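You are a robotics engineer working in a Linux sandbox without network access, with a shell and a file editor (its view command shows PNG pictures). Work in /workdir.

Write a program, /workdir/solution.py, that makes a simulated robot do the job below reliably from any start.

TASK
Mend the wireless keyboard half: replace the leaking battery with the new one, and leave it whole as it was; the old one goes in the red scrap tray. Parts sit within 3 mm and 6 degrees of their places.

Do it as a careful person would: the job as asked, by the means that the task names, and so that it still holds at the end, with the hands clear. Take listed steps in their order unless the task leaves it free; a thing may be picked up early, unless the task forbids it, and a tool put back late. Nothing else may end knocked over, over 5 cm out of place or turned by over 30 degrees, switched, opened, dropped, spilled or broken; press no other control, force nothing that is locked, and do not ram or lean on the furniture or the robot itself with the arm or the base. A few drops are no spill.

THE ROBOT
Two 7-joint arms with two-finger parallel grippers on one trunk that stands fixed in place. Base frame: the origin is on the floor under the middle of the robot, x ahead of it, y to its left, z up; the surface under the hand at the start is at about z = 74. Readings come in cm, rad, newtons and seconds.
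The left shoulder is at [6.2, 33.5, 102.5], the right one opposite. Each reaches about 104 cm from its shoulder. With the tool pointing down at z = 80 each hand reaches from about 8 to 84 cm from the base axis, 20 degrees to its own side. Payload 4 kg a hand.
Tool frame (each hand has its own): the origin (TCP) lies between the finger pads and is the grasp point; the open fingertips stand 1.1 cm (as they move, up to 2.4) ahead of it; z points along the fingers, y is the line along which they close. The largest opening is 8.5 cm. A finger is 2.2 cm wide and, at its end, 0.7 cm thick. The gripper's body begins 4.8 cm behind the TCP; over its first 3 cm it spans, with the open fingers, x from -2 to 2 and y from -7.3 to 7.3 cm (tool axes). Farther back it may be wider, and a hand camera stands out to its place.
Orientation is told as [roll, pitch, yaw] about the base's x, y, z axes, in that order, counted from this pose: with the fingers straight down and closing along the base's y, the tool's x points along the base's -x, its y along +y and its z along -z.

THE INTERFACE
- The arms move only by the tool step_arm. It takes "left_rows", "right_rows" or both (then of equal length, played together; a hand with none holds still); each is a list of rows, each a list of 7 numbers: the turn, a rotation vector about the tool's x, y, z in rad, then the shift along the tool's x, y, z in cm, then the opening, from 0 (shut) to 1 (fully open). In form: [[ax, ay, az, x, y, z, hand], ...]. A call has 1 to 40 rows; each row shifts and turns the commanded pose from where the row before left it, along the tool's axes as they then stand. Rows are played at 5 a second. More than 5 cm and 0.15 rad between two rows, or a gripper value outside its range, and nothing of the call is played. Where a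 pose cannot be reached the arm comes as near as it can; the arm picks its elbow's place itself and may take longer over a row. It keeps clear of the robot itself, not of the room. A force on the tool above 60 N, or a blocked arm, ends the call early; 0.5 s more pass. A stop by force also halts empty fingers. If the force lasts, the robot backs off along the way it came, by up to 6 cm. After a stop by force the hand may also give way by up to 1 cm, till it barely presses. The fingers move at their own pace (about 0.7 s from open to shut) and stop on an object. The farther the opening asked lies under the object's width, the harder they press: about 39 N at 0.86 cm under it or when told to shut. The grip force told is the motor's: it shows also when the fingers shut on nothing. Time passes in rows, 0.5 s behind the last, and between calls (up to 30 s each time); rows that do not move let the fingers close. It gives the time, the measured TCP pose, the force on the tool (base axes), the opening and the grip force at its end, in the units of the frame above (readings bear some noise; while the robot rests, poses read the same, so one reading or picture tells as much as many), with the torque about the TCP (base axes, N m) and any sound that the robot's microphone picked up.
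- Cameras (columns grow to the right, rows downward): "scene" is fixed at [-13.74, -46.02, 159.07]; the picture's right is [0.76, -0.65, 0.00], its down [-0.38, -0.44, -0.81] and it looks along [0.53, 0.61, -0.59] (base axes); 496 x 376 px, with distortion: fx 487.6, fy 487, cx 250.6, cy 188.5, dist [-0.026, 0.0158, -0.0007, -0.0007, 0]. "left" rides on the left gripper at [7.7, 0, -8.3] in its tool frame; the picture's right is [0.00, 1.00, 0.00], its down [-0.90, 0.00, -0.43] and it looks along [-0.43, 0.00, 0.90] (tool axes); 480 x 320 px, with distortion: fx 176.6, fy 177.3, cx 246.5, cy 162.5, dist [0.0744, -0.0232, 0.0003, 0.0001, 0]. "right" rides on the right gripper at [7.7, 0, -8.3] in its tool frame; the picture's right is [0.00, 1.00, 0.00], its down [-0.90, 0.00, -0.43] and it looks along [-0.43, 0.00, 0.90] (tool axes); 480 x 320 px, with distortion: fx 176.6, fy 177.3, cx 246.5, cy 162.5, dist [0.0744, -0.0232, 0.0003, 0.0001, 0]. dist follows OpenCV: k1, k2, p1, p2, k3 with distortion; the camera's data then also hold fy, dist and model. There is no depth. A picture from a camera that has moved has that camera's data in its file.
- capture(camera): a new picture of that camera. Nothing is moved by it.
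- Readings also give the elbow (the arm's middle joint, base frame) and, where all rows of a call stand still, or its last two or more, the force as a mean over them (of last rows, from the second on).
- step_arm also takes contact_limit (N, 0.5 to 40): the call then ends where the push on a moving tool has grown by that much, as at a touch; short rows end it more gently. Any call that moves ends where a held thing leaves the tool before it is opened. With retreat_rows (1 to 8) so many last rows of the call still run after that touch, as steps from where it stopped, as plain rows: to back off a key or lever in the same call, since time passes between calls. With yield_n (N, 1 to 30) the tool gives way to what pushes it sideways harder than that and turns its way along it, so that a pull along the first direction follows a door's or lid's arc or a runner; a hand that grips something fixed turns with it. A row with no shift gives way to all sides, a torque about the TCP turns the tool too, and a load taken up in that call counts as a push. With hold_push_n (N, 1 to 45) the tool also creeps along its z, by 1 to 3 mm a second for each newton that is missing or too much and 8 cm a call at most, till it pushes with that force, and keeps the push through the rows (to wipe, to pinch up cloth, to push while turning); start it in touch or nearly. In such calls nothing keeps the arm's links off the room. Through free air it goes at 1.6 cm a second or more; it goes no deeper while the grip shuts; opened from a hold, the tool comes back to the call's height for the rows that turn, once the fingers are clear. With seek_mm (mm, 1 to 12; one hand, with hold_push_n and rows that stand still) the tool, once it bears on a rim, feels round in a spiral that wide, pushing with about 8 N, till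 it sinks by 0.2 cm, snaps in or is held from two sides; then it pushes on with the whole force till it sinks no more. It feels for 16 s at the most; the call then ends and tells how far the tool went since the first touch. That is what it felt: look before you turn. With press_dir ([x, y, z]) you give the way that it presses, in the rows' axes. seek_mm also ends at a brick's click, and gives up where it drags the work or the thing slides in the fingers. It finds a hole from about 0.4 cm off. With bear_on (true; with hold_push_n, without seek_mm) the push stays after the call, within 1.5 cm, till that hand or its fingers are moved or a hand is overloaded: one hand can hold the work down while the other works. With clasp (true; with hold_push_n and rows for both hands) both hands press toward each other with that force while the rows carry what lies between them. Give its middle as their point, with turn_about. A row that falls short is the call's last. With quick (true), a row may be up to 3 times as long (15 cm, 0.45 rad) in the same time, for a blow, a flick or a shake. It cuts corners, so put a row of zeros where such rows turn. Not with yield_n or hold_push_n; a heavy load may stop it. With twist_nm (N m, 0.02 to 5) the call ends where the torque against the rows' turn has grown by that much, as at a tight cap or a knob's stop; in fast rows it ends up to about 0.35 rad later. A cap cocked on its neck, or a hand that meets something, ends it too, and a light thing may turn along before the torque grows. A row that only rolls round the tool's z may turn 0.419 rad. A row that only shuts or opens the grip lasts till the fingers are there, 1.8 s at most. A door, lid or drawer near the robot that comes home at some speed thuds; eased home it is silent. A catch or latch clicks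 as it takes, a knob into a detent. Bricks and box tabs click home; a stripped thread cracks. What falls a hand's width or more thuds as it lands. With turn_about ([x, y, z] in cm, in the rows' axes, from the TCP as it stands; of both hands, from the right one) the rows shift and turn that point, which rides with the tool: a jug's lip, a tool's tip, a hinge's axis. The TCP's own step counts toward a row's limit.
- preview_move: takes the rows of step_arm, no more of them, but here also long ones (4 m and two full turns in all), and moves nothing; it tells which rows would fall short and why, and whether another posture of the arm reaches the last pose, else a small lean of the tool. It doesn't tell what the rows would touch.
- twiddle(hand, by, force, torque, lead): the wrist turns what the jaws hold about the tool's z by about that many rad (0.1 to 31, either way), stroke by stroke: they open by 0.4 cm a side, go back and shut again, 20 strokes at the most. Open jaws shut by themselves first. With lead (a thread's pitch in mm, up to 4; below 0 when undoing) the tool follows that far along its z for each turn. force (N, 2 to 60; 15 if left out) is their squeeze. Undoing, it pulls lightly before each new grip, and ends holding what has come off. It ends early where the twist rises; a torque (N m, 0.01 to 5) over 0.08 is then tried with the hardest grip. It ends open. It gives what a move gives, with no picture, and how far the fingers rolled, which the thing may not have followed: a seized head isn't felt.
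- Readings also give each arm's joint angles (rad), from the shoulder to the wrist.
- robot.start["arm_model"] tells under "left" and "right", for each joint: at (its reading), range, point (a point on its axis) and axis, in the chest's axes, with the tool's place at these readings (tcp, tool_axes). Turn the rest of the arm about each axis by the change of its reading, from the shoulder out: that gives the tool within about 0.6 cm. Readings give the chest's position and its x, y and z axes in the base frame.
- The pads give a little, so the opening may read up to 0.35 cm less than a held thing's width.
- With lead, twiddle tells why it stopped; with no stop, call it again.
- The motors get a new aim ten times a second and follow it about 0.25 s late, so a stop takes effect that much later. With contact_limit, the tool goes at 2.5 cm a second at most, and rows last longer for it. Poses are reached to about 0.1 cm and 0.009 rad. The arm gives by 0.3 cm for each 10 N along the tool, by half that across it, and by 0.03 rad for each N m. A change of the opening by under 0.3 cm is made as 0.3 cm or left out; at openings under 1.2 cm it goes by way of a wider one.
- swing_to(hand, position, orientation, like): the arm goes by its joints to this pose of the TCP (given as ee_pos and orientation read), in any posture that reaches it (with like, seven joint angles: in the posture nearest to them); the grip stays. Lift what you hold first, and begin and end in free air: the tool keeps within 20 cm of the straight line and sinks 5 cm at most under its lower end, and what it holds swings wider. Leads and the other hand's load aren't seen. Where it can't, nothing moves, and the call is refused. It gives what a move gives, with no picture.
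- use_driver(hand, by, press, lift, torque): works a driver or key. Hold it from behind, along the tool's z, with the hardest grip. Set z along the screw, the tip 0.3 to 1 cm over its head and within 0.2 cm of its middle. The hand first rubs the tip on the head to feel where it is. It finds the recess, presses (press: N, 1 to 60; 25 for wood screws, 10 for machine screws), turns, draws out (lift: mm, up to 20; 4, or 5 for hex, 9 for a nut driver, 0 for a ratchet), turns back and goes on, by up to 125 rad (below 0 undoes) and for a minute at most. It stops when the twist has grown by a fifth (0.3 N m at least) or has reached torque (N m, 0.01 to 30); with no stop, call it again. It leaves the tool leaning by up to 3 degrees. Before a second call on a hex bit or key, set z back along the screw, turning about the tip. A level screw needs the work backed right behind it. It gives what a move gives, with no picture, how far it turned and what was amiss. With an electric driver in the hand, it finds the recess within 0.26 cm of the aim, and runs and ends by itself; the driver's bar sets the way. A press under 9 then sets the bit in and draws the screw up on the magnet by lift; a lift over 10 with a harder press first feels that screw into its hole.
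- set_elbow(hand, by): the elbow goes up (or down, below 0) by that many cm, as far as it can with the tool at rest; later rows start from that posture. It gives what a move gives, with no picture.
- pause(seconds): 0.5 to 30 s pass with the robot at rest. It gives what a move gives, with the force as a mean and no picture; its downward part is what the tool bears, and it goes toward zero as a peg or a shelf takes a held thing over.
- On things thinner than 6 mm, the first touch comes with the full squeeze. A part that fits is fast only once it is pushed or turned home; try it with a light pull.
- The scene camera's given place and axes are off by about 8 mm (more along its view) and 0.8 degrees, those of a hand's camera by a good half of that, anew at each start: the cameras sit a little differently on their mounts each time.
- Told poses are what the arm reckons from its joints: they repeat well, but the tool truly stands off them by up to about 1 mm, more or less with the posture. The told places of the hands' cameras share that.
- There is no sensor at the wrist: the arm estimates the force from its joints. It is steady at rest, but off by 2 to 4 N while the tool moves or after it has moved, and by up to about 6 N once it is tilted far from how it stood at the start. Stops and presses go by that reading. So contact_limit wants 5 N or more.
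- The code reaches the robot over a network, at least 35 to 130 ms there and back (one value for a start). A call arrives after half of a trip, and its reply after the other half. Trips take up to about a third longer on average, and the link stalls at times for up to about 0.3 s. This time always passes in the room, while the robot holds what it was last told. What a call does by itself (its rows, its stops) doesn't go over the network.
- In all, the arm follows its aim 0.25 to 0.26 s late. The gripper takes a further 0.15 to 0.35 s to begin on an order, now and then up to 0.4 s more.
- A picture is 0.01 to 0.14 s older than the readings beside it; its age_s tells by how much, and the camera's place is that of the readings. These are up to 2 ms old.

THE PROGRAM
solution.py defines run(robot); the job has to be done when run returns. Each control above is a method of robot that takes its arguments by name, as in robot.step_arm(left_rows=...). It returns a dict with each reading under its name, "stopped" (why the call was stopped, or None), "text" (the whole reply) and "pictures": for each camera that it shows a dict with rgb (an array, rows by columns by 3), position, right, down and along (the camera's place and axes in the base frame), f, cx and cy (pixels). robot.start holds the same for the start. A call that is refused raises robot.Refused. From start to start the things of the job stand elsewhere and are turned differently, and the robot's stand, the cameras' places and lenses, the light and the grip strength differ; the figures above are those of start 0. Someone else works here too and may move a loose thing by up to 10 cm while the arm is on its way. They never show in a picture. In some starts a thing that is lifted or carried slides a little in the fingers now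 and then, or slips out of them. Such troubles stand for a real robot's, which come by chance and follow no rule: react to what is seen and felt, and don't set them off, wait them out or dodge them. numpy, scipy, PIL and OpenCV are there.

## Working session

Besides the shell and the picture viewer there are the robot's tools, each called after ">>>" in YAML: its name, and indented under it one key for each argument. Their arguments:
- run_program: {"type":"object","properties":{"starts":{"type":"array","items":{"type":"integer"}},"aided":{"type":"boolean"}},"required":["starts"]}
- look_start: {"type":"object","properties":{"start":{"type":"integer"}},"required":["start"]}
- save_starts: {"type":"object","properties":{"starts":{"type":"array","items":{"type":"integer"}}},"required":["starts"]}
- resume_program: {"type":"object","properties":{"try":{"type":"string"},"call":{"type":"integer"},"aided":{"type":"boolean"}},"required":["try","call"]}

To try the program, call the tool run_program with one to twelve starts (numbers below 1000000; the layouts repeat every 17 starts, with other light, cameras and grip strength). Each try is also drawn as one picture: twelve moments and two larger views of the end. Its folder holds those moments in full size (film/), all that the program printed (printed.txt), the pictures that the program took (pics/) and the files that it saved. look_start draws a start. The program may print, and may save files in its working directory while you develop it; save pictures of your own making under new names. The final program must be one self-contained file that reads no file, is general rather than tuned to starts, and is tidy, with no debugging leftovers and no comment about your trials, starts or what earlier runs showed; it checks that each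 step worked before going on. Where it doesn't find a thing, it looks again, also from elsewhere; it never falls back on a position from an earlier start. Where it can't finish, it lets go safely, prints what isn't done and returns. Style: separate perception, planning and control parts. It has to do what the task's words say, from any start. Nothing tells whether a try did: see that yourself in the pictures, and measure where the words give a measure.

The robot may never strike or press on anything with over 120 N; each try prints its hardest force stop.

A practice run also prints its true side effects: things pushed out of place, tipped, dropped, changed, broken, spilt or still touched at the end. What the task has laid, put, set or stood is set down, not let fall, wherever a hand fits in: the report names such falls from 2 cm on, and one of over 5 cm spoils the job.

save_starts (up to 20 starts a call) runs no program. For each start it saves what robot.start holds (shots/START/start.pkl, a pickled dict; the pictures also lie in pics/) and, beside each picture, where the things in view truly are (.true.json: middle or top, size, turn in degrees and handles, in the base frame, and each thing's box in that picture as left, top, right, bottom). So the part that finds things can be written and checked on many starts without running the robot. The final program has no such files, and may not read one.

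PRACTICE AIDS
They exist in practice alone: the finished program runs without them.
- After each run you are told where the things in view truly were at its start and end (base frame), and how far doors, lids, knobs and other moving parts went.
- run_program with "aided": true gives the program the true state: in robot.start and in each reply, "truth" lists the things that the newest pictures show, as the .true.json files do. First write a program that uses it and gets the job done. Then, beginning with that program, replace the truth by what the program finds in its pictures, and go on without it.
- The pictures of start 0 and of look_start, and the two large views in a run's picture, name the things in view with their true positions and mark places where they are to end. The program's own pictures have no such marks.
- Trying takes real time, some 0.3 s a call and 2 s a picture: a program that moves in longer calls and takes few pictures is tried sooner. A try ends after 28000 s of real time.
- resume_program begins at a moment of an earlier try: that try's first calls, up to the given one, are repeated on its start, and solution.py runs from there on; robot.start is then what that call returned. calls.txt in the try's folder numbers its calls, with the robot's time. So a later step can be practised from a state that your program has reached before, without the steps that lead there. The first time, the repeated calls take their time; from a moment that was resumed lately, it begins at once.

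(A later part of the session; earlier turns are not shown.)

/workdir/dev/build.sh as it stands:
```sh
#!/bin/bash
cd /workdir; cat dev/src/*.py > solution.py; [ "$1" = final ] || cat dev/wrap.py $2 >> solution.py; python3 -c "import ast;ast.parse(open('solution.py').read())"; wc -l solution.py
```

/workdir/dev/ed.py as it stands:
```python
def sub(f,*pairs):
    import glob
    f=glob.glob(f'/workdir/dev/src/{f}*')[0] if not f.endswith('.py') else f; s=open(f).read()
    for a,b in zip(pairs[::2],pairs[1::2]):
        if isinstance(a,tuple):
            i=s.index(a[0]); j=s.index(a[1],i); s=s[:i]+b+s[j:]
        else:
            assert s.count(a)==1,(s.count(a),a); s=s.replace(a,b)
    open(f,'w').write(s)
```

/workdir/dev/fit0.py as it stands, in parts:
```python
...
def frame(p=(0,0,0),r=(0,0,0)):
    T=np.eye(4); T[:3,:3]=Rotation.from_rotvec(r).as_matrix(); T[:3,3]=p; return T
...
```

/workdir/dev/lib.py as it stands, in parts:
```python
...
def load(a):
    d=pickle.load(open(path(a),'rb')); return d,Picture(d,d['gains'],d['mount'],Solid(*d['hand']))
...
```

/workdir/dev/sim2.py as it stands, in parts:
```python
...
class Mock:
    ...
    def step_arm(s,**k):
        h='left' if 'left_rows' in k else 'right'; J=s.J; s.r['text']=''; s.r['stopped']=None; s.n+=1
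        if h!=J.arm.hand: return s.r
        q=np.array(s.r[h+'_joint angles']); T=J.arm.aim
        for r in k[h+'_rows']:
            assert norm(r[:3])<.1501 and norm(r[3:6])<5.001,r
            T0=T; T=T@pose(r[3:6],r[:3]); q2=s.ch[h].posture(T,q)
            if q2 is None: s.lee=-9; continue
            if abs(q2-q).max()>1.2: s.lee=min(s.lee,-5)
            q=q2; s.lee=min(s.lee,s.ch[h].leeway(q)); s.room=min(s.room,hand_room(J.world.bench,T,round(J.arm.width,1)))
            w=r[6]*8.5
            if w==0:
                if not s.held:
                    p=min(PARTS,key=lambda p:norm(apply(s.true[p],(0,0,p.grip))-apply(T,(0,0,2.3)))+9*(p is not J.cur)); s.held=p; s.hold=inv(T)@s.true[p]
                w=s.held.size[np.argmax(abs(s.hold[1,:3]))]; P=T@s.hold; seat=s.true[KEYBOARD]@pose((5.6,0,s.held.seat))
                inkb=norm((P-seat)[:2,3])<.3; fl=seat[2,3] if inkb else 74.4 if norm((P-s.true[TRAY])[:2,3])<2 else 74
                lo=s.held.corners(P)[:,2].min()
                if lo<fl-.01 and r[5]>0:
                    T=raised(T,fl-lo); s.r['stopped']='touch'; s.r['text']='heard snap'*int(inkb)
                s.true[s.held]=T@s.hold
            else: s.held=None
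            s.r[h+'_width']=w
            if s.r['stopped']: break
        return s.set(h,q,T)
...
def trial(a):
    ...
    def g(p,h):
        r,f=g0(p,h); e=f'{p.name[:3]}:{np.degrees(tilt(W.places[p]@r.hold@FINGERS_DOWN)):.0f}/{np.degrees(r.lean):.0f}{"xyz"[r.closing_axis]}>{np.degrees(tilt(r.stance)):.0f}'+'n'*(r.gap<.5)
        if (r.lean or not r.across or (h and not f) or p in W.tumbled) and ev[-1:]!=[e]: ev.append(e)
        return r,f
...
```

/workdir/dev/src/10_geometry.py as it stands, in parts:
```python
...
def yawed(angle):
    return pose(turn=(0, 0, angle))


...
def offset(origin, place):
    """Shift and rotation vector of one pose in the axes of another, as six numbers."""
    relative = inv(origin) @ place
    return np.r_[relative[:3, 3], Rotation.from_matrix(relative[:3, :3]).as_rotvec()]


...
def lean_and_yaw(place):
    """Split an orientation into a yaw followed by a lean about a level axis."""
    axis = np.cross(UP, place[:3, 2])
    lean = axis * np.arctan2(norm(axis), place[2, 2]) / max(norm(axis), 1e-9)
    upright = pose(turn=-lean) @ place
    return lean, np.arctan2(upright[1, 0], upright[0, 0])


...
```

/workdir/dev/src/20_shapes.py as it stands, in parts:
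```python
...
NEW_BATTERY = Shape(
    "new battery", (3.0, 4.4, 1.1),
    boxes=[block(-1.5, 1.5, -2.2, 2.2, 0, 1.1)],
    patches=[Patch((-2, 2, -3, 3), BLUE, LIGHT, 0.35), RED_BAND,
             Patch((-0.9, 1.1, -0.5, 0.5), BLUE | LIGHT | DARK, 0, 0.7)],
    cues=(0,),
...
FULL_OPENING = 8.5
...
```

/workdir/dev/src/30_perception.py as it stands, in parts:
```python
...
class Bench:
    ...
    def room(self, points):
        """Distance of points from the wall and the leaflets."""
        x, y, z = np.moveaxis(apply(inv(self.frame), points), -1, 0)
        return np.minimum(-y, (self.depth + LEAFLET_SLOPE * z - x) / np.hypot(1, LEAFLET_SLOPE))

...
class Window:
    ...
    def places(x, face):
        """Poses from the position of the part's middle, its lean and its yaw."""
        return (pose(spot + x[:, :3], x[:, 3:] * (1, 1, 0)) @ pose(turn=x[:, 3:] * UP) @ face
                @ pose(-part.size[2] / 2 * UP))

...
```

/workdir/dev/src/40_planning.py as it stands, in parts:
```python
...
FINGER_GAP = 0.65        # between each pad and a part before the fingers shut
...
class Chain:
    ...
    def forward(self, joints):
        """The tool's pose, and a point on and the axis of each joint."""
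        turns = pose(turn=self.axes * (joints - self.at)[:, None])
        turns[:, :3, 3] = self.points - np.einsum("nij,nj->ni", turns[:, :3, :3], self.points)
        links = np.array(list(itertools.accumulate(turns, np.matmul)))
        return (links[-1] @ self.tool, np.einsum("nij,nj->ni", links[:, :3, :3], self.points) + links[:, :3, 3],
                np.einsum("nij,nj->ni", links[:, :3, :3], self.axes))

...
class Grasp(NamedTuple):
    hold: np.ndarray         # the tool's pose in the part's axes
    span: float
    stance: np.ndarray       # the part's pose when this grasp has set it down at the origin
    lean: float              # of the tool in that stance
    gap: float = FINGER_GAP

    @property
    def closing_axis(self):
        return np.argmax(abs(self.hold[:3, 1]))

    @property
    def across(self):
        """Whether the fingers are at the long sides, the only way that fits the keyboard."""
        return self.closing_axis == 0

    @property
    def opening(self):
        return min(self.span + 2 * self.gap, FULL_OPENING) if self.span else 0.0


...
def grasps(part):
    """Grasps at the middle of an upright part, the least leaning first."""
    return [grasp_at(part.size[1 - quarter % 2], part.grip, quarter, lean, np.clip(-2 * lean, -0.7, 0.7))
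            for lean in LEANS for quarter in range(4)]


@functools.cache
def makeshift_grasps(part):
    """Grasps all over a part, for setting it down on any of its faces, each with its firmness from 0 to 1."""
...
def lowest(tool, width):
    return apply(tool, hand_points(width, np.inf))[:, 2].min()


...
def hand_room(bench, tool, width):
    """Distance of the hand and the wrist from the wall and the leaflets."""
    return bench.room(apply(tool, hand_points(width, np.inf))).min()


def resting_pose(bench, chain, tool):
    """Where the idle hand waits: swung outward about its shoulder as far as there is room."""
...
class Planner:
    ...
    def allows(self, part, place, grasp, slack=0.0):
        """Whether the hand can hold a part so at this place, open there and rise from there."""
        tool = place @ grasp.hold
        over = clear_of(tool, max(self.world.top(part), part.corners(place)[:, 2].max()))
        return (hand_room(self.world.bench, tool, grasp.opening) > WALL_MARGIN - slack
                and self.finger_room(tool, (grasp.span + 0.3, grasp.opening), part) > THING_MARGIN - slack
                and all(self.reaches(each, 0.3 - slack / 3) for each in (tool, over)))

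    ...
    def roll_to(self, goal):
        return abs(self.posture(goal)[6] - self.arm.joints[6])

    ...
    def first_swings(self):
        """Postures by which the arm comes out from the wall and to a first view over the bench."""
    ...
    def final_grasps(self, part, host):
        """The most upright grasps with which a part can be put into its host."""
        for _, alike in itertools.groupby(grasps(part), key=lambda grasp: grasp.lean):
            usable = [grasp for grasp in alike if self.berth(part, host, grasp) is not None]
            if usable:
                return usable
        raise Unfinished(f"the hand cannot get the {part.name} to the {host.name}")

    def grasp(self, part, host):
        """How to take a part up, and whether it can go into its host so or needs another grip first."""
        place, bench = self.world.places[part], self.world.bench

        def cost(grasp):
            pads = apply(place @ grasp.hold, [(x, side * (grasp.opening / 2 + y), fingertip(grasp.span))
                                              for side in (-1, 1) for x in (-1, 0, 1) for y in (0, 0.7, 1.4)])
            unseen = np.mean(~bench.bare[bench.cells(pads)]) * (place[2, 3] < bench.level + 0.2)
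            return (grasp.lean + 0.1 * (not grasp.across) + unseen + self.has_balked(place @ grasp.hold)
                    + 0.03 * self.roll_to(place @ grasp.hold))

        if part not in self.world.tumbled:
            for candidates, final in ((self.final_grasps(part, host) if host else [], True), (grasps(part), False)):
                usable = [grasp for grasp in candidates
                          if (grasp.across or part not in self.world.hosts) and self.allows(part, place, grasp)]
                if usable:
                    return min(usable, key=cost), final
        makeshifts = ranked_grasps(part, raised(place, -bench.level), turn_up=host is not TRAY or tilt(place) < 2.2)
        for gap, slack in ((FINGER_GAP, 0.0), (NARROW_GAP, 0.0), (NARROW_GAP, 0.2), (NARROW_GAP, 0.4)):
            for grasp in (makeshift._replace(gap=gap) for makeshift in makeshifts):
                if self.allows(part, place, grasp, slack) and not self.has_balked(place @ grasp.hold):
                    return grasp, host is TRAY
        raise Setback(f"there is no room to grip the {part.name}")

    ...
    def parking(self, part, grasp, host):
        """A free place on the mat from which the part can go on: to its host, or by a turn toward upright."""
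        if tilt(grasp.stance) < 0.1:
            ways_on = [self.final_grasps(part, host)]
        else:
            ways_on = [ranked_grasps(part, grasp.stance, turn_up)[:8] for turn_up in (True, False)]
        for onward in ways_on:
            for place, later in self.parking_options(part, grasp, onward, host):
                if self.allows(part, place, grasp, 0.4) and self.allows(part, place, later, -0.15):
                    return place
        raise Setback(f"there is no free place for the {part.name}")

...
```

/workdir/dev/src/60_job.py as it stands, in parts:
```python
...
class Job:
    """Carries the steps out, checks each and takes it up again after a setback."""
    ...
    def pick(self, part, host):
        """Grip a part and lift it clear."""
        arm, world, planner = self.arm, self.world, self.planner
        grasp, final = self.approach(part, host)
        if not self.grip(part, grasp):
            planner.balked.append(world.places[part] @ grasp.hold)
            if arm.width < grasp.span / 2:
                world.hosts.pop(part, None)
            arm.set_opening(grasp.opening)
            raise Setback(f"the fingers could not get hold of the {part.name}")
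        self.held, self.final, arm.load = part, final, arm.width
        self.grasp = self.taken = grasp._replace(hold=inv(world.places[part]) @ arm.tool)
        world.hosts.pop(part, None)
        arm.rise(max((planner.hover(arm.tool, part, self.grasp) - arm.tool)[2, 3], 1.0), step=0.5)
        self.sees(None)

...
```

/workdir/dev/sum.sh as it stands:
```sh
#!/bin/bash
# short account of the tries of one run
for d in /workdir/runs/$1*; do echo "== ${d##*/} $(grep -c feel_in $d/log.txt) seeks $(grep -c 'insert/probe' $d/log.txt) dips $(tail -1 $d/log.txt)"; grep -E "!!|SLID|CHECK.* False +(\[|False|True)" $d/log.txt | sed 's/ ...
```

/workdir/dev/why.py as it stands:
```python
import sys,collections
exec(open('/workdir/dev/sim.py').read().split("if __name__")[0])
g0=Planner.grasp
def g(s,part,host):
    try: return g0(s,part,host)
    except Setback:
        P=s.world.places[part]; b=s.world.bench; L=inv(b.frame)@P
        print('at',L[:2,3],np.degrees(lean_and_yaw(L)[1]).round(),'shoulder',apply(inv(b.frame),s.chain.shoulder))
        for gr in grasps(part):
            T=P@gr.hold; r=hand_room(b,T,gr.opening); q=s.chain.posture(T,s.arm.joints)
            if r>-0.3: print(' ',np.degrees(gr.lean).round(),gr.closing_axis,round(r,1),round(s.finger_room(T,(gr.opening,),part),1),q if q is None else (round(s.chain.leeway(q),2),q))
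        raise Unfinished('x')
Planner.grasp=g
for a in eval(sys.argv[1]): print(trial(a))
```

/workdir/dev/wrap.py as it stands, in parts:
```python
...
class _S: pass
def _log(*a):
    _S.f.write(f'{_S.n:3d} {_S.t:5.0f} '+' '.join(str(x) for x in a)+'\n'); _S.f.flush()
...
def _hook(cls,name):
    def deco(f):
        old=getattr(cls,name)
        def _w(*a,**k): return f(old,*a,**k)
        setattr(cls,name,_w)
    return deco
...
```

```bash
cd /workdir/dev && python3 - <<'E'
from ed import sub
sub('40',
'''    gap: float = FINGER_GAP

''','''    gap: float = FINGER_GAP
    skew: float = 0.0        # by which the part turns into line as the fingers shut

''',
'min(self.span + 2 * self.gap, FULL_OPENING)','min(self.span + 2 * self.gap + 3.2 * abs(self.skew), FULL_OPENING)',
'''@functools.cache
def makeshift''','''def skewed_grasps(part, skew):
    """The same with the hand turned either way, for where it cannot come at the part squarely."""
    return [grasp._replace(hold=yawed(turn) @ grasp.hold, skew=turn) for grasp in grasps(part) for turn in (-skew, skew)]


@functools.cache
def makeshift''',
'''            for candidates, final in ((self.final_grasps(part, host) if host else [], True), (grasps(part), False)):
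                usable = [grasp for grasp in candidates
                          if (grasp.across or part not in self.world.hosts) and self.allows(part, place, grasp)]
                if usable:
                    return min(usable, key=cost), final
''','''            finals = self.final_grasps(part, host) if host else []
            for candidates in (finals, grasps(part), skewed_grasps(part, 0.3), skewed_grasps(part, 0.6)):
                if part in self.world.hosts:
                    candidates = [grasp for grasp in candidates if grasp.across and not grasp.skew]
                usable = [grasp for grasp in candidates if self.allows(part, place, grasp)]
                if usable:
                    best = min(usable, key=cost)
                    return best, any(best is grasp for grasp in finals)
''',
'''            ways_on = [self.final_grasps(part, host)]
''','''            ways_on = [self.final_grasps(part, host), [later for later in grasps(part) if later.lean < grasp.lean]]
''',
'''from which the part can go on: to its host, or by a turn toward upright.''','''from which the part can go on: to its host, or with part or hand more upright.''')
sub('60',
'''grasp._replace(hold=inv(world.places[part]) @ arm.tool)
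''','''grasp._replace(hold=inv(world.places[part] @ yawed(grasp.skew)) @ arm.tool, skew=0.0)
''')
for f in ('sim.py','sim2.py'):
    sub(f,"s.held=p; s.hold=inv(T)@s.true[p]","s.held=p; s.true[p]=s.true[p]@yawed(J.skew); s.hold=inv(T)@s.true[p]",
      "r,f=g0(p,h); e=","r,f=g0(p,h); J.skew=r.skew; e=f's{r.skew}'*bool(r.skew)+")
E
./build.sh; export OMP_NUM_THREADS=1 OPENBLAS_NUM_THREADS=1; timeout 570 python3 why.py '[(1,17),(13,21),(16,26),(3,10),(5,10),(5,21),(5,25),(9,17),(5,7)]' | cut -c1-190
```

```text
1894 solution.py
1.17 ok room 1.1 lee 0.36 n 117 5s new:35/35y>0 moved new b [14. -5.] r44 s0.3new:12/12x>0
13.21 ok room 1.4 lee 0.34 n 125 4s moved new b [12. -5.] r46 s0.3new:12/12y>0
16.26 ok room 1.1 lee 0.41 n 124 4s moved new b [22. -5.] r51 s0.3new:12/12x>0
3.10 ok room 1.3 lee 0.32 n 151 5s moved new b [25. -5.] r55 s0.6new:55/55x>0
5.10 ok room 2.9 lee 0.43 n 154 9s new:35/35y>0 moved new b [ 23. -11.] r95 s0.3new:55/55y>0 new:35/35y>0
5.21 ok room 3.0 lee 0.41 n 153 8s new:35/35y>0 moved new b [ 23. -12.] r94 new:55/55y>0 new:35/35y>0
5.25 ok room 2.6 lee 0.38 n 153 8s new:35/35y>0 moved new b [ 24. -12.] r94 new:55/55y>0 new:35/35y>0
9.17 ok room 1.3 lee 0.31 n 124 4s moved new b [14. -4.] r41 s0.3new:45/45y>0
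5.7 FAIL there is no free place for the new battery room 3.2 lee 0.36 n 94 7s moved keybo [ 11. -35.] r67 new:35/35y>0 new:24/24y>0 new:12/12y>0
```

```bash
cd /workdir/dev && cat > inject2.py <<'E'

_S.forced=False
@_hook(Planner,'grasp')
def _sk(old,s,part,host):
    if part is NEW_BATTERY and not _S.forced:
        P=s.world.places[part]; k=int(abs(s.chain.tool[0,3])*1000)
        lean=np.radians([0,12,35,45][k%4]); ax=(k//4)%2
        c=[g for g in skewed_grasps(part,0.6) if s.allows(part,P,g)]
        g=min(c,key=lambda g:abs(g.lean-lean)+(g.closing_axis!=ax)+0.01*s.roll_to(P@g.hold)); _log('!! forced',g.skew,np.degrees(g.lean),g.closing_axis); return g,False
    return old(s,part,host)
@_hook(Job,'pick')
def _pk2(old,s,part,host):
    try: old(s,part,host)
    finally: _S.forced=_S.forced or part is NEW_BATTERY
_run3=run
def run(robot):
    _S.forced=False; _run3(robot)
E
./build.sh x dev/inject2.py
```

```text
1911 solution.py
```

>>> run_program:
  starts: [111,125,126,127]
  aided: true

```text
start 111: the program ran to its end; ended at 318 s after 232 calls; force stops 0; side effects: none; picture: runs/026_start111/film.png
truly, at the start (base frame, cm): wireless keyboard half middle [44.7, 26.9, 75.5], turned -93.0 degrees; new battery middle [48.2, 44.5, 74.5], turned 92.0 degrees; controller guard middle [44.4, 21.3, 77.1], turned -93.0 degrees; red scrap tray top [50.0, 10.0, 74.4], turned -90.0 degrees; red scrap tray middle [50.0, 10.0, 75.2], turned -90.0 degrees; macro pad board middle [41.8, -12.0, 76.4], turned -89.0 degrees; board rest middle [46.5, -12.0, 74.7], turned -90.0 degrees; four-key switch plate middle [51.2, -12.0, 75.7], turned -91.0 degrees; battery leaflet middle [66.3, 28.4, 87.3], turned -89.0 degrees
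truly, at the end (base frame, cm): wireless keyboard half middle [44.7, 26.9, 75.5], turned -93.0 degrees; controller guard middle [44.4, 21.3, 77.1], turned -93.0 degrees; leaking battery middle [49.9, 10.2, 74.9], turned -90.0 degrees; red scrap tray top [50.0, 10.0, 74.4], turned -90.0 degrees; red scrap tray middle [50.0, 10.0, 75.2], turned -90.0 degrees; macro pad leaflet middle [68.7, -30.5, 87.3], turned -90.0 degrees; battery leaflet middle [66.3, 28.4, 87.3], turned -89.0 degrees; macro pad base middle [50.0, -32.5, 75.7], turned -90.0 degrees; four-key switch plate middle [51.2, -12.0, 75.7], turned -91.0 degrees; board rest middle [46.5, -12.0, 74.7], turned -90.0 degrees; macro pad board middle [41.8, -12.0, 76.4], turned -89.0 degrees
The battery is replaced and the keyboard is whole.

start 125: the program ran to its end; ended at 414 s after 286 calls; force stops 0; side effects: none; picture: runs/026_start125/film.png
truly, at the start (base frame, cm): wireless keyboard half middle [57.8, 22.8, 75.5], turned -67.0 degrees; new battery middle [61.7, 40.9, 74.5], turned 75.0 degrees; controller guard middle [60.0, 17.6, 77.1], turned -67.0 degrees; red scrap tray top [60.0, 5.0, 74.4], turned -90.0 degrees; macro pad board middle [51.8, -17.0, 76.4], turned -89.0 degrees; red scrap tray middle [60.0, 5.0, 75.2], turned -90.0 degrees; board rest middle [56.5, -17.0, 74.7], turned -90.0 degrees; four-key switch plate middle [61.2, -17.0, 75.7], turned -91.0 degrees; battery leaflet middle [78.1, 22.8, 87.3], turned -90.0 degrees
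truly, at the end (base frame, cm): wireless keyboard half middle [57.8, 22.8, 75.5], turned -67.0 degrees; controller guard middle [60.0, 17.6, 77.1], turned -67.0 degrees; leaking battery middle [59.7, 5.1, 74.9], turned -90.0 degrees; red scrap tray top [60.0, 5.0, 74.4], turned -90.0 degrees; battery leaflet middle [78.1, 22.8, 87.3], turned -90.0 degrees; red scrap tray middle [60.0, 5.0, 75.2], turned -90.0 degrees; macro pad base middle [60.0, -37.5, 75.7], turned -90.0 degrees; macro pad leaflet middle [78.7, -35.5, 87.3], turned -90.0 degrees; macro pad board middle [51.8, -17.0, 76.4], turned -89.0 degrees; four-key switch plate middle [61.2, -17.0, 75.7], turned -91.0 degrees; board rest middle [56.5, -17.0, 74.7], turned -90.0 degrees
The battery is replaced and the keyboard is whole.

start 126: the program ran to its end; ended at 4 s after 3 calls; force stops 0; side effects: none; picture: runs/026_start126/film.png
truly, at the start (base frame, cm): wireless keyboard half middle [37.6, 24.4, 75.5], turned -91.0 degrees; new battery middle [48.5, 31.8, 74.5], turned 107.0 degrees; controller guard middle [37.6, 18.8, 77.1], turned -91.0 degrees; red scrap tray top [45.0, 5.0, 74.4], turned -90.0 degrees; red scrap tray middle [45.0, 5.0, 75.2], turned -90.0 degrees; macro pad board middle [36.8, -17.0, 76.4], turned -89.0 degrees; board rest middle [41.5, -17.0, 74.7], turned -90.0 degrees; four-key switch plate middle [46.2, -17.0, 75.7], turned -91.0 degrees; battery leaflet middle [63.7, 22.5, 87.3], turned -90.0 degrees
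truly, at the end (base frame, cm): wireless keyboard half middle [37.6, 24.4, 75.5], turned -91.0 degrees; new battery middle [48.5, 31.8, 74.5], turned 107.0 degrees; controller guard middle [37.6, 18.8, 77.1], turned -91.0 degrees; red scrap tray top [45.0, 5.0, 74.4], turned -90.0 degrees; macro pad leaflet middle [63.7, -35.5, 87.3], turned -90.0 degrees; macro pad base middle [45.0, -37.5, 75.7], turned -90.0 degrees; four-key switch plate middle [46.2, -17.0, 75.7], turned -91.0 degrees; board rest middle [41.5, -17.0, 74.7], turned -90.0 degrees; macro pad board middle [36.8, -17.0, 76.4], turned -89.0 degrees; battery leaflet middle [63.7, 22.5, 87.3], turned -90.0 degrees; red scrap tray middle [45.0, 5.0, 75.2], turned -90.0 degrees
Stopped: it found no way there; nothing moved. Not done: take the guard off; take the controller board off; put the leaking battery in the scrap tray; put the new battery in; click the controller board back on; click the guard back on.

start 127: the program ran to its end; ended at 340 s after 244 calls; force stops 0; side effects: none; picture: runs/026_start127/film.png
truly, at the start (base frame, cm): wireless keyboard half middle [55.0, 23.9, 75.5], turned -80.0 degrees; new battery middle [45.5, 41.6, 74.5], turned 88.0 degrees; controller guard middle [56.0, 18.4, 77.1], turned -80.0 degrees; red scrap tray top [60.0, 5.0, 74.4], turned -90.0 degrees; macro pad board middle [51.8, -17.0, 76.4], turned -89.0 degrees; red scrap tray middle [60.0, 5.0, 75.2], turned -90.0 degrees; board rest middle [56.5, -17.0, 74.7], turned -90.0 degrees; four-key switch plate middle [61.2, -17.0, 75.7], turned -91.0 degrees
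truly, at the end (base frame, cm): wireless keyboard half middle [55.0, 23.9, 75.5], turned -80.0 degrees; controller guard middle [56.0, 18.4, 77.1], turned -80.0 degrees; leaking battery middle [59.8, 5.3, 74.9], turned -90.0 degrees; red scrap tray top [60.0, 5.0, 74.4], turned -90.0 degrees; red scrap tray middle [60.0, 5.0, 75.2], turned -90.0 degrees; battery leaflet middle [78.0, 23.7, 87.3], turned -92.0 degrees; macro pad base middle [60.0, -37.5, 75.7], turned -90.0 degrees; macro pad board middle [51.8, -17.0, 76.4], turned -89.0 degrees; macro pad leaflet middle [78.7, -35.5, 87.3], turned -90.0 degrees; board rest middle [56.5, -17.0, 74.7], turned -90.0 degrees; four-key switch plate middle [61.2, -17.0, 75.7], turned -91.0 degrees
The battery is replaced and the keyboard is whole.
```

```bash
cd /workdir && dev/sum.sh 026 8 150 | grep -v "CHECK new kb False"; for s in 111 125 127; do grep -A12 "forced" runs/026_start$s/log.txt | grep -E "hold new|grip/set_op" | head -2 | cut -c1-170; done; cat runs/026_start126/log.txt | cut -c1-250; cat runs/026_start126/calls.txt; grep -h -m3 swing_to runs/024_start109/log.txt runs/022_start24/log.txt | cut -c1-200
```

```text
== 026_start111 0 seeks 6 dips 232   318 END cpu 23
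 79 123 !! forced -0.6 35.0 0
156 232 hold new [-0.26 -0.03 -0.1 -0.08 0.46 0.7 ] SLID
== 026_start125 0 seeks 6 dips 286   414 END cpu 40
 85 144 !! forced -0.6 12.000000000000002 0
 95 157 !! MOVED new [61.7 40.9 74.5] 75.0 -> [61.7 40.0 74.5] 50.0 0
 96 161 !! Setback the fingers could not get hold of the new battery
146 233 !! MOVED new [63.4 35.5 74.5] 49.0 -> [64.4 44.3 74.5] 50.0 0
147 236 !! Setback the new battery has moved
== 026_start126 0 seeks 0 dips   3     4 END cpu 1
 2 3 !! Refusal it found no way there; nothing moved
== 026_start127 1 seeks 12 dips 244   340 END cpu 17
 81 123 !! forced 0.6 35.0 1
 93 141 !! Setback the fingers could not get hold of the new battery
148 218 hold new [ 0.08 0.04 -0.29 -0.39 -1.12 0.79] SLID
 98   150      step_arm pick/grip/set_opening [48.62, 44.25, 77.17] -32 F [1.8, -2.7, 4.8] w 3.21 q5,7 [-0.21 -2.28]  
100   153   hold new [ 0.07 -0.22 -0.08 -1.1  -0.68 10.56] err [ 0.09  0.15  0.01 -1.17 -0.67  0.25] tilt 2  
 95   159      step_arm pick/grip/set_opening [61.78, 41.1, 77.63] 131 F [0.9, 1.7, 0.0] w 0.0 q5,7 [-0.29  1.13] stopped in row 2 (left hand): the held thing left the to
 92   140      step_arm pick/grip/set_opening [45.83, 41.25, 76.9] 122 F [-0.5, -0.1, 4.2] w 5.33 q5,7 [0.   0.97]  
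  1     3      step_arm run/get_ready/move [55.25, -34.04, 102.57] -51 F [0.0, 0.8, 0.8] w 8.51 q5,7 [-0.15  2.4 ]  ['head pan, tilt: [0.422, 1.014]']
  2     3 !! Refusal it found no way there; nothing moved
  3     4      step_arm withdraw/rise/move [32.03, 32.98, 102.94] 0 F [-1.9, 1.3, 0.5] w 8.51 q5,7 [-0.64 -2.03]  ['head pan, tilt: [0.422, 1.014]']
  3     4 END cpu 1
1 3.4 s step_arm
2 4.3 s step_arm
  2     6      swing_to run/get_ready/swing [27.66, 20.64, 106.61] -32 F [0.6, 0.0, 0.5] w 8.51 q5,7 [-0.4 -2.4]  ['head pan, tilt: [0.436, 1.018]']
  3    14      swing_to run/get_ready/swing [32.31, 17.91, 105.11] 160 F [0.8, 0.0, 0.3] w 8.51 q5,7 [-0.   -0.16]  ['head pan, tilt: [0.436, 1.018]']
  4    21      swing_to run/get_ready/swing [40.95, 12.71, 95.96] 61 F [1.1, -0.5, -0.1] w 8.51 q5,7 [-0.45  2.02]  ['head pan, tilt: [0.436, 1.018]']
  2     5      swing_to run/get_ready/swing [26.28, 22.38, 101.5] -35 F [0.0, 0.9, 0.0] w 8.52 q5,7 [-0.29 -2.51]  
  3    12      swing_to run/get_ready/swing [31.94, 19.32, 102.04] 164 F [-0.1, 1.0, 0.6] w 8.52 q5,7 [ 0.   -0.21]  
  4    20      swing_to run/get_ready/swing [41.02, 14.29, 96.04] 63 F [-0.6, -0.3, -0.2] w 8.52 q5,7 [-0.45  2.04]  
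```

>>> save_starts:
  starts: [126,109]

```text
shots/126: start.pkl, pics/000_scene.true.json, pics/000_right.true.json, pics/000_left.true.json
shots/109: start.pkl, pics/000_scene.true.json, pics/000_right.true.json, pics/000_left.true.json
```

```bash
cd /workdir/dev && export OMP_NUM_THREADS=1 OPENBLAS_NUM_THREADS=1; ls ../shots | tr '\n' ' '; cat > sw.py <<'E'
exec(open('/workdir/dev/lib.py').read())
class R:
    Refused=KeyError
for st in eval(sys.argv[1]):
    r=R(); r.start=pickle.load(open(f'/workdir/shots/{st}/start.pkl','rb')); J=Job(r); c=J.arm.chain; b=J.world.bench
    print(st,J.arm.hand,'frame',b.frame[:2,3],np.degrees(lean_and_yaw(b.frame)[1]).round(),round(b.depth,1),'idle',J.idle.tool[:3,3],resting_pose(b,J.idle.chain,J.idle.tool)[:3,3])
    for q in [J.arm.joints]+list(J.planner.first_swings()):
        T,p,_=c.forward(q); print('   ',q,T[:3,3],'elbow',p[3],'room',round(hand_room(b,T,8.5),1))
E
python3 sw.py '[126,109,7]'
```

```text
0 1 10 109 11 12 126 13 14 15 16 2 3 4 5 6 7 8 9 126 left frame [25.17 48.01] 0.0 28.4 idle [ 37.31   4.54 102.54] [ 55.3  -34.01 102.54]
    [-1.99 -0.79 -0.99  1.98 -0.64  1.65 -2.03] [ 32.02  32.99 102.98] elbow [ 17.52   5.15 131.88] room 7.6
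    [-1.44 -0.79 -0.99  1.98 -0.64  1.65 -2.03] [ 28.14  19.32 102.98] elbow [  1.19   3.24 131.88] room 20.6
    [0.62 0.   0.08 1.88 0.   1.27 0.02] [ 31.64  17.28 104.2 ] elbow [  6.34  33.4  144.57] room 23.2
    [ 1.33  0.51  1.15  1.77 -0.5   1.19  2.07] [40.98 11.29 96.  ] elbow [ 11.95  12.83 138.96] room 18.6
109 left frame [24.96 49.67] -0.0 30.3 idle [ 45.46   7.06 104.02] [ 62.35 -38.84 104.02]
    [-1.68 -0.47 -1.02  1.9  -0.4   1.51 -2.41] [ 30.94  34.04 106.68] elbow [  7.23  13.53 139.77] room 8.1
    [-1.12 -0.47 -1.02  1.9  -0.4   1.51 -2.41] [ 27.67  20.63 106.68] elbow [ -3.32  15.86 139.77] room 20.9
    [ 0.59  0.    0.08  1.85  0.    1.3  -0.16] [ 32.33  17.93 105.06] elbow [  6.35  33.43 144.56] room 24.0
    [ 1.32  0.5   1.17  1.8  -0.5   1.18  2.08] [40.99 12.72 96.  ] elbow [ 12.    13.16 139.11] room 19.4
7 left frame [24.26 52.45] 0.0 30.1 idle [ 37.61  -0.2  107.86] [ 51.78 -37.23 107.86]
    [-2.25 -0.59 -1.38  1.9  -0.59  1.4  -2.13] [ 37.01  39.84 100.6 ] elbow [ 20.16  13.87 137.18] room 5.2
    [-1.58 -0.59 -1.38  1.9  -0.59  1.4  -2.13] [ 34.54  19.08 100.6 ] elbow [  5.2    9.2  137.18] room 24.8
    [ 0.38  0.   -0.08  1.87  0.    1.27 -0.01] [ 32.84  19.81 104.26] elbow [  6.13  33.52 144.54] room 25.1
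    [ 1.31  0.48  1.23  1.85 -0.49  1.17  2.1 ] [40.73 15.83 95.99] elbow [ 11.97  13.96 139.53] room 19.4
```

View /workdir/runs/026_start126/film.png

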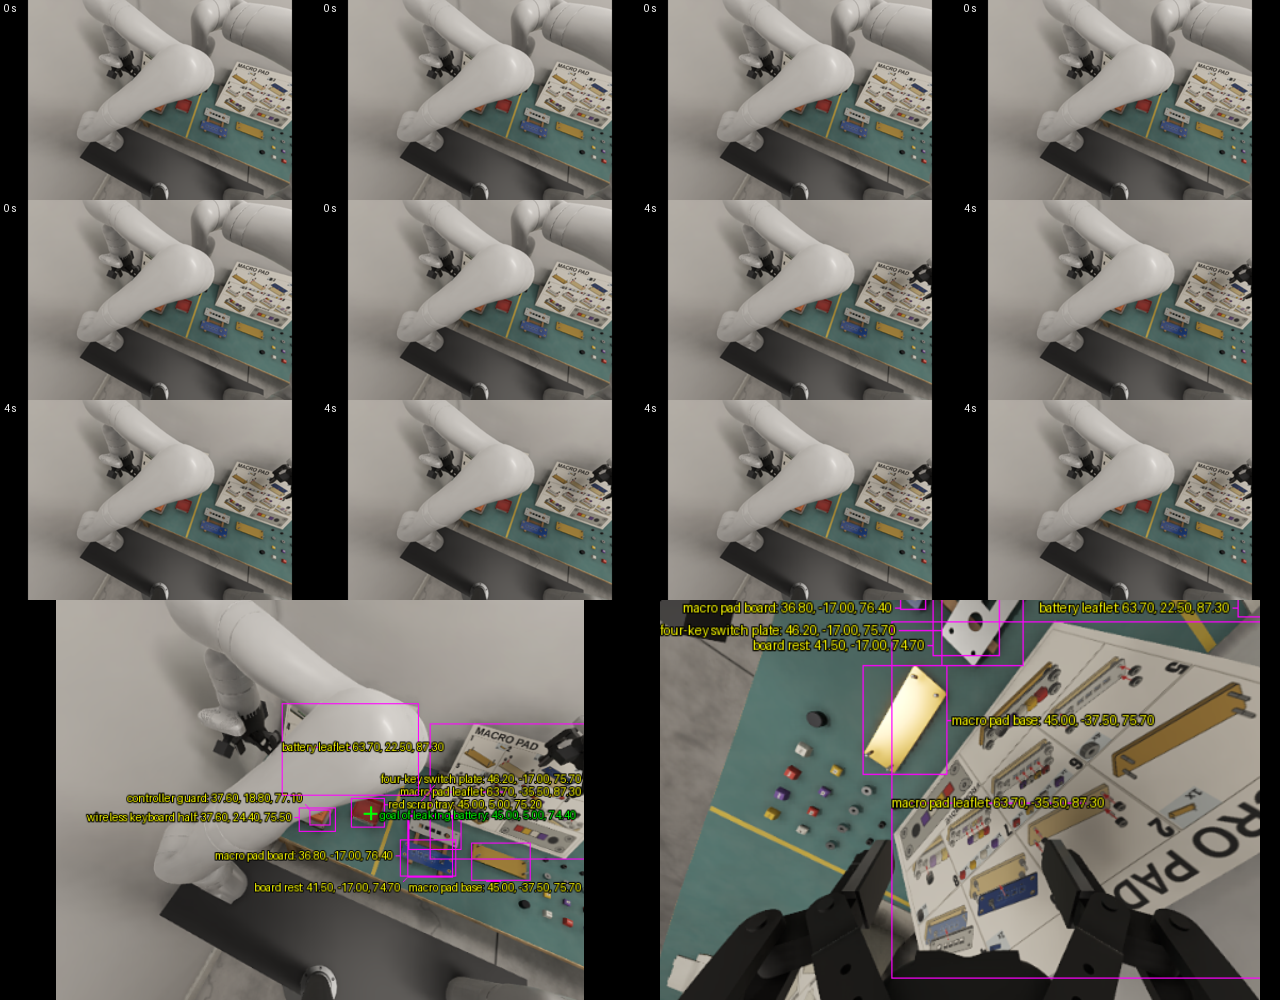

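>>> save_starts:
  starts: [1000,1001,1002,1003,1004,1005,1006,1007,1008,1009,1010,1011,1012,1013,1014,1015,1016,1017,1018,1019]

```text
shots/1000: start.pkl, pics/000_scene.true.json, pics/000_right.true.json, pics/000_left.true.json
shots/1001: start.pkl, pics/000_scene.true.json, pics/000_right.true.json, pics/000_left.true.json
shots/1002: start.pkl, pics/000_scene.true.json, pics/000_right.true.json, pics/000_left.true.json
shots/1003: start.pkl, pics/000_scene.true.json, pics/000_right.true.json, pics/000_left.true.json
shots/1004: start.pkl, pics/000_scene.true.json, pics/000_right.true.json, pics/000_left.true.json
shots/1005: start.pkl, pics/000_scene.true.json, pics/000_right.true.json, pics/000_left.true.json
shots/1006: start.pkl, pics/000_scene.true.json, pics/000_right.true.json, pics/000_left.true.json
shots/1007: start.pkl, pics/000_scene.true.json, pics/000_right.true.json, pics/000_left.true.json
shots/1008: start.pkl, pics/000_scene.true.json, pics/000_right.true.json, pics/000_left.true.json
shots/1009: start.pkl, pics/000_scene.true.json, pics/000_right.true.json, pics/000_left.true.json
shots/1010: start.pkl, pics/000_scene.true.json, pics/000_right.true.json, pics/000_left.true.json
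shots/1011: start.pkl, pics/000_scene.true.json, pics/000_right.true.json, pics/000_left.true.json
shots/1012: start.pkl, pics/000_scene.true.json, pics/000_right.true.json, pics/000_left.true.json
shots/1013: start.pkl, pics/000_scene.true.json, pics/000_right.true.json, pics/000_left.true.json
shots/1014: start.pkl, pics/000_scene.true.json, pics/000_right.true.json, pics/000_left.true.json
shots/1015: start.pkl, pics/000_scene.true.json, pics/000_right.true.json, pics/000_left.true.json
shots/1016: start.pkl, pics/000_scene.true.json, pics/000_right.true.json, pics/000_left.true.json
shots/1017: start.pkl, pics/000_scene.true.json, pics/000_right.true.json, pics/000_left.true.json
shots/1018: start.pkl, pics/000_scene.true.json, pics/000_right.true.json, pics/000_left.true.json
shots/1019: start.pkl, pics/000_scene.true.json, pics/000_right.true.json, pics/000_left.true.json
```

>>> save_starts:
  starts: [1020,1021,1022,1023,1024,1025,1026,1027,1028,1029,1030,1031,1032,1033,1034,1035,1036,1037,1038,1039]

```text
shots/1020: start.pkl, pics/000_scene.true.json, pics/000_right.true.json, pics/000_left.true.json
shots/1021: start.pkl, pics/000_scene.true.json, pics/000_right.true.json, pics/000_left.true.json
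shots/1022: start.pkl, pics/000_scene.true.json, pics/000_right.true.json, pics/000_left.true.json
shots/1023: start.pkl, pics/000_scene.true.json, pics/000_right.true.json, pics/000_left.true.json
shots/1024: start.pkl, pics/000_scene.true.json, pics/000_right.true.json, pics/000_left.true.json
shots/1025: start.pkl, pics/000_scene.true.json, pics/000_right.true.json, pics/000_left.true.json
shots/1026: start.pkl, pics/000_scene.true.json, pics/000_right.true.json, pics/000_left.true.json
shots/1027: start.pkl, pics/000_scene.true.json, pics/000_right.true.json, pics/000_left.true.json
shots/1028: start.pkl, pics/000_scene.true.json, pics/000_right.true.json, pics/000_left.true.json
shots/1029: start.pkl, pics/000_scene.true.json, pics/000_right.true.json, pics/000_left.true.json
shots/1030: start.pkl, pics/000_scene.true.json, pics/000_right.true.json, pics/000_left.true.json
shots/1031: start.pkl, pics/000_scene.true.json, pics/000_right.true.json, pics/000_left.true.json
shots/1032: start.pkl, pics/000_scene.true.json, pics/000_right.true.json, pics/000_left.true.json
shots/1033: start.pkl, pics/000_scene.true.json, pics/000_right.true.json, pics/000_left.true.json
shots/1034: start.pkl, pics/000_scene.true.json, pics/000_right.true.json, pics/000_left.true.json
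shots/1035: start.pkl, pics/000_scene.true.json, pics/000_right.true.json, pics/000_left.true.json
shots/1036: start.pkl, pics/000_scene.true.json, pics/000_right.true.json, pics/000_left.true.json
shots/1037: start.pkl, pics/000_scene.true.json, pics/000_right.true.json, pics/000_left.true.json
shots/1038: start.pkl, pics/000_scene.true.json, pics/000_right.true.json, pics/000_left.true.json
shots/1039: start.pkl, pics/000_scene.true.json, pics/000_right.true.json, pics/000_left.true.json
```

>>> save_starts:
  starts: [1040,1041,1042,1043,1044,1045,1046,1047,1048,1049,1050,1051,1052,1053,1054,1055,1056,1057,1058,1059]

```text
shots/1040: start.pkl, pics/000_scene.true.json, pics/000_right.true.json, pics/000_left.true.json
shots/1041: start.pkl, pics/000_scene.true.json, pics/000_right.true.json, pics/000_left.true.json
shots/1042: start.pkl, pics/000_scene.true.json, pics/000_right.true.json, pics/000_left.true.json
shots/1043: start.pkl, pics/000_scene.true.json, pics/000_right.true.json, pics/000_left.true.json
shots/1044: start.pkl, pics/000_scene.true.json, pics/000_right.true.json, pics/000_left.true.json
shots/1045: start.pkl, pics/000_scene.true.json, pics/000_right.true.json, pics/000_left.true.json
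shots/1046: start.pkl, pics/000_scene.true.json, pics/000_right.true.json, pics/000_left.true.json
shots/1047: start.pkl, pics/000_scene.true.json, pics/000_right.true.json, pics/000_left.true.json
shots/1048: start.pkl, pics/000_scene.true.json, pics/000_right.true.json, pics/000_left.true.json
shots/1049: start.pkl, pics/000_scene.true.json, pics/000_right.true.json, pics/000_left.true.json
shots/1050: start.pkl, pics/000_scene.true.json, pics/000_right.true.json, pics/000_left.true.json
shots/1051: start.pkl, pics/000_scene.true.json, pics/000_right.true.json, pics/000_left.true.json
shots/1052: start.pkl, pics/000_scene.true.json, pics/000_right.true.json, pics/000_left.true.json
shots/1053: start.pkl, pics/000_scene.true.json, pics/000_right.true.json, pics/000_left.true.json
shots/1054: start.pkl, pics/000_scene.true.json, pics/000_right.true.json, pics/000_left.true.json
shots/1055: start.pkl, pics/000_scene.true.json, pics/000_right.true.json, pics/000_left.true.json
shots/1056: start.pkl, pics/000_scene.true.json, pics/000_right.true.json, pics/000_left.true.json
shots/1057: start.pkl, pics/000_scene.true.json, pics/000_right.true.json, pics/000_left.true.json
shots/1058: start.pkl, pics/000_scene.true.json, pics/000_right.true.json, pics/000_left.true.json
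shots/1059: start.pkl, pics/000_scene.true.json, pics/000_right.true.json, pics/000_left.true.json
```

>>> save_starts:
  starts: [1060,1061,1062,1063,1064,1065,1066,1067,1068,1069,1070,1071,1072,1073,1074,1075,1076,1077,1078,1079]

```text
shots/1060: start.pkl, pics/000_scene.true.json, pics/000_right.true.json, pics/000_left.true.json
shots/1061: start.pkl, pics/000_scene.true.json, pics/000_right.true.json, pics/000_left.true.json
shots/1062: start.pkl, pics/000_scene.true.json, pics/000_right.true.json, pics/000_left.true.json
shots/1063: start.pkl, pics/000_scene.true.json, pics/000_right.true.json, pics/000_left.true.json
shots/1064: start.pkl, pics/000_scene.true.json, pics/000_right.true.json, pics/000_left.true.json
shots/1065: start.pkl, pics/000_scene.true.json, pics/000_right.true.json, pics/000_left.true.json
shots/1066: start.pkl, pics/000_scene.true.json, pics/000_right.true.json, pics/000_left.true.json
shots/1067: start.pkl, pics/000_scene.true.json, pics/000_right.true.json, pics/000_left.true.json
shots/1068: start.pkl, pics/000_scene.true.json, pics/000_right.true.json, pics/000_left.true.json
shots/1069: start.pkl, pics/000_scene.true.json, pics/000_right.true.json, pics/000_left.true.json
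shots/1070: start.pkl, pics/000_scene.true.json, pics/000_right.true.json, pics/000_left.true.json
shots/1071: start.pkl, pics/000_scene.true.json, pics/000_right.true.json, pics/000_left.true.json
shots/1072: start.pkl, pics/000_scene.true.json, pics/000_right.true.json, pics/000_left.true.json
shots/1073: start.pkl, pics/000_scene.true.json, pics/000_right.true.json, pics/000_left.true.json
shots/1074: start.pkl, pics/000_scene.true.json, pics/000_right.true.json, pics/000_left.true.json
shots/1075: start.pkl, pics/000_scene.true.json, pics/000_right.true.json, pics/000_left.true.json
shots/1076: start.pkl, pics/000_scene.true.json, pics/000_right.true.json, pics/000_left.true.json
shots/1077: start.pkl, pics/000_scene.true.json, pics/000_right.true.json, pics/000_left.true.json
shots/1078: start.pkl, pics/000_scene.true.json, pics/000_right.true.json, pics/000_left.true.json
shots/1079: start.pkl, pics/000_scene.true.json, pics/000_right.true.json, pics/000_left.true.json
```

```bash
cd /workdir/dev && export OMP_NUM_THREADS=1 OPENBLAS_NUM_THREADS=1; cat > sw2.py <<'E'
exec(open('/workdir/dev/lib.py').read())
import collections
class R:
    Refused=KeyError
G=collections.defaultdict(list)
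for st in sorted(int(x) for x in os.listdir('/workdir/shots')):
    r=R(); r.start=pickle.load(open(f'/workdir/shots/{st}/start.pkl','rb'))
    try:
        J=Job(r); c=J.arm.chain; b=J.world.bench
        Q=[J.arm.joints]+list(J.planner.first_swings(*eval(sys.argv[1])))
    except Exception as e: print(st,'FAIL',repr(e)); continue
    S=np.linspace(Q[:-1],Q[1:],15).reshape(-1,7); F=[c.forward(q) for q in S]
    el=np.array([f[1][3] for f in F]); rest=resting_pose(b,J.idle.chain,J.idle.tool)
    G[st%17].append([*b.frame[:2,3],np.degrees(lean_and_yaw(b.frame)[1]),b.depth,Q[0][1],min(hand_room(b,f[0],8.5) for f in F),b.room(el).min(),norm(el-(0,0,125),axis=1).min(),min(lowest(f[0],8.5) for f in F)-74,norm(offset(J.idle.tool,rest)[3:]),Q[0][5]])
print('x y yaw depth q2 room elbowroom head low rest q6')
for k in sorted(G):
    A=np.array(G[k]); print(k,len(A),' | '.join(f'{a:.1f} {b:.1f}' if i<5 else f'{a:.1f}' for i,(a,b) in enumerate(zip(A.min(0),A.max(0)))))
E
timeout 550 python3 sw2.py '()'
```

```text
x y yaw depth q2 room elbowroom head low rest q6
0 6 31.8 35.5 | 48.0 49.0 | -0.5 2.0 | 29.4 32.0 | -0.7 0.4 | -1.4 | 13.6 | 14.8 | 20.9 | 0.9 | 1.3
1 6 34.2 35.8 | 49.4 51.0 | -0.5 0.5 | 28.8 30.2 | -0.7 0.2 | 1.6 | 15.5 | 10.9 | 20.9 | 0.9 | 1.3
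2 6 38.4 41.0 | 48.0 50.2 | 0.0 1.0 | 29.2 30.7 | -0.6 0.4 | -0.0 | 13.9 | 15.8 | 20.9 | 0.9 | 1.3
3 6 34.2 35.1 | 53.2 56.0 | -0.5 0.5 | 26.9 28.2 | -0.0 0.2 | -1.0 | 19.1 | 27.3 | 20.9 | 0.9 | 1.2
4 6 25.0 25.5 | 48.6 52.1 | -0.5 0.5 | 28.4 31.3 | -0.8 -0.3 | -0.4 | 13.3 | 8.0 | 20.2 | 0.9 | 1.3
5 6 86.7 89.0 | 16.4 17.6 | -45.5 -45.0 | 28.3 29.1 | 0.5 0.7 | 22.7 | 52.1 | 28.1 | 18.7 | 0.3 | 1.3
6 6 38.9 40.6 | 47.7 48.6 | -0.5 0.5 | 28.0 30.1 | -0.4 0.5 | -1.9 | 14.9 | 22.2 | 20.9 | 0.9 | 1.2
7 8 24.3 25.4 | 48.0 52.4 | -0.5 0.5 | 28.4 30.3 | -0.8 -0.3 | 3.5 | 12.8 | 6.3 | 20.1 | 0.9 | 1.2
8 6 39.1 40.7 | 48.2 49.2 | -0.5 1.0 | 28.0 29.4 | -0.6 0.4 | -0.2 | 14.6 | 16.3 | 20.9 | 0.9 | 1.4
9 5 29.3 30.6 | 53.0 55.0 | 0.0 0.5 | 26.8 27.6 | -0.3 0.2 | 0.1 | 18.9 | 24.4 | 20.9 | 0.9 | 1.2
10 5 39.3 40.6 | 53.7 56.3 | 0.0 0.5 | 27.2 28.4 | -0.0 0.4 | 2.2 | 21.1 | 28.2 | 20.9 | 0.9 | 1.4
11 5 35.4 35.8 | 48.2 49.4 | -0.5 0.0 | 26.8 28.0 | -0.7 0.4 | -1.4 | 14.8 | 13.9 | 20.9 | 0.9 | 1.3
12 5 40.6 45.0 | 57.7 62.4 | 0.0 1.0 | 28.8 32.6 | 0.1 0.3 | -0.1 | 25.0 | 31.3 | 20.9 | 0.9 | 1.4
13 5 34.4 35.1 | 58.9 65.1 | -0.5 0.5 | 27.6 31.2 | 0.1 0.4 | 0.6 | 24.7 | 29.0 | 20.9 | 0.9 | 1.2
14 6 34.3 35.4 | 48.1 50.1 | -0.5 1.0 | 28.5 30.2 | -0.6 0.5 | -1.5 | 14.0 | 16.3 | 20.9 | 0.9 | 1.3
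15 6 34.7 35.4 | 48.0 50.0 | -0.5 0.5 | 28.6 30.0 | -0.7 0.5 | -0.9 | 14.5 | 12.9 | 20.9 | 0.9 | 1.4
16 6 34.2 35.4 | 49.0 53.0 | 0.0 1.0 | 26.8 28.7 | -0.6 0.6 | -0.1 | 15.0 | 15.1 | 20.9 | 0.9 | 1.3
```

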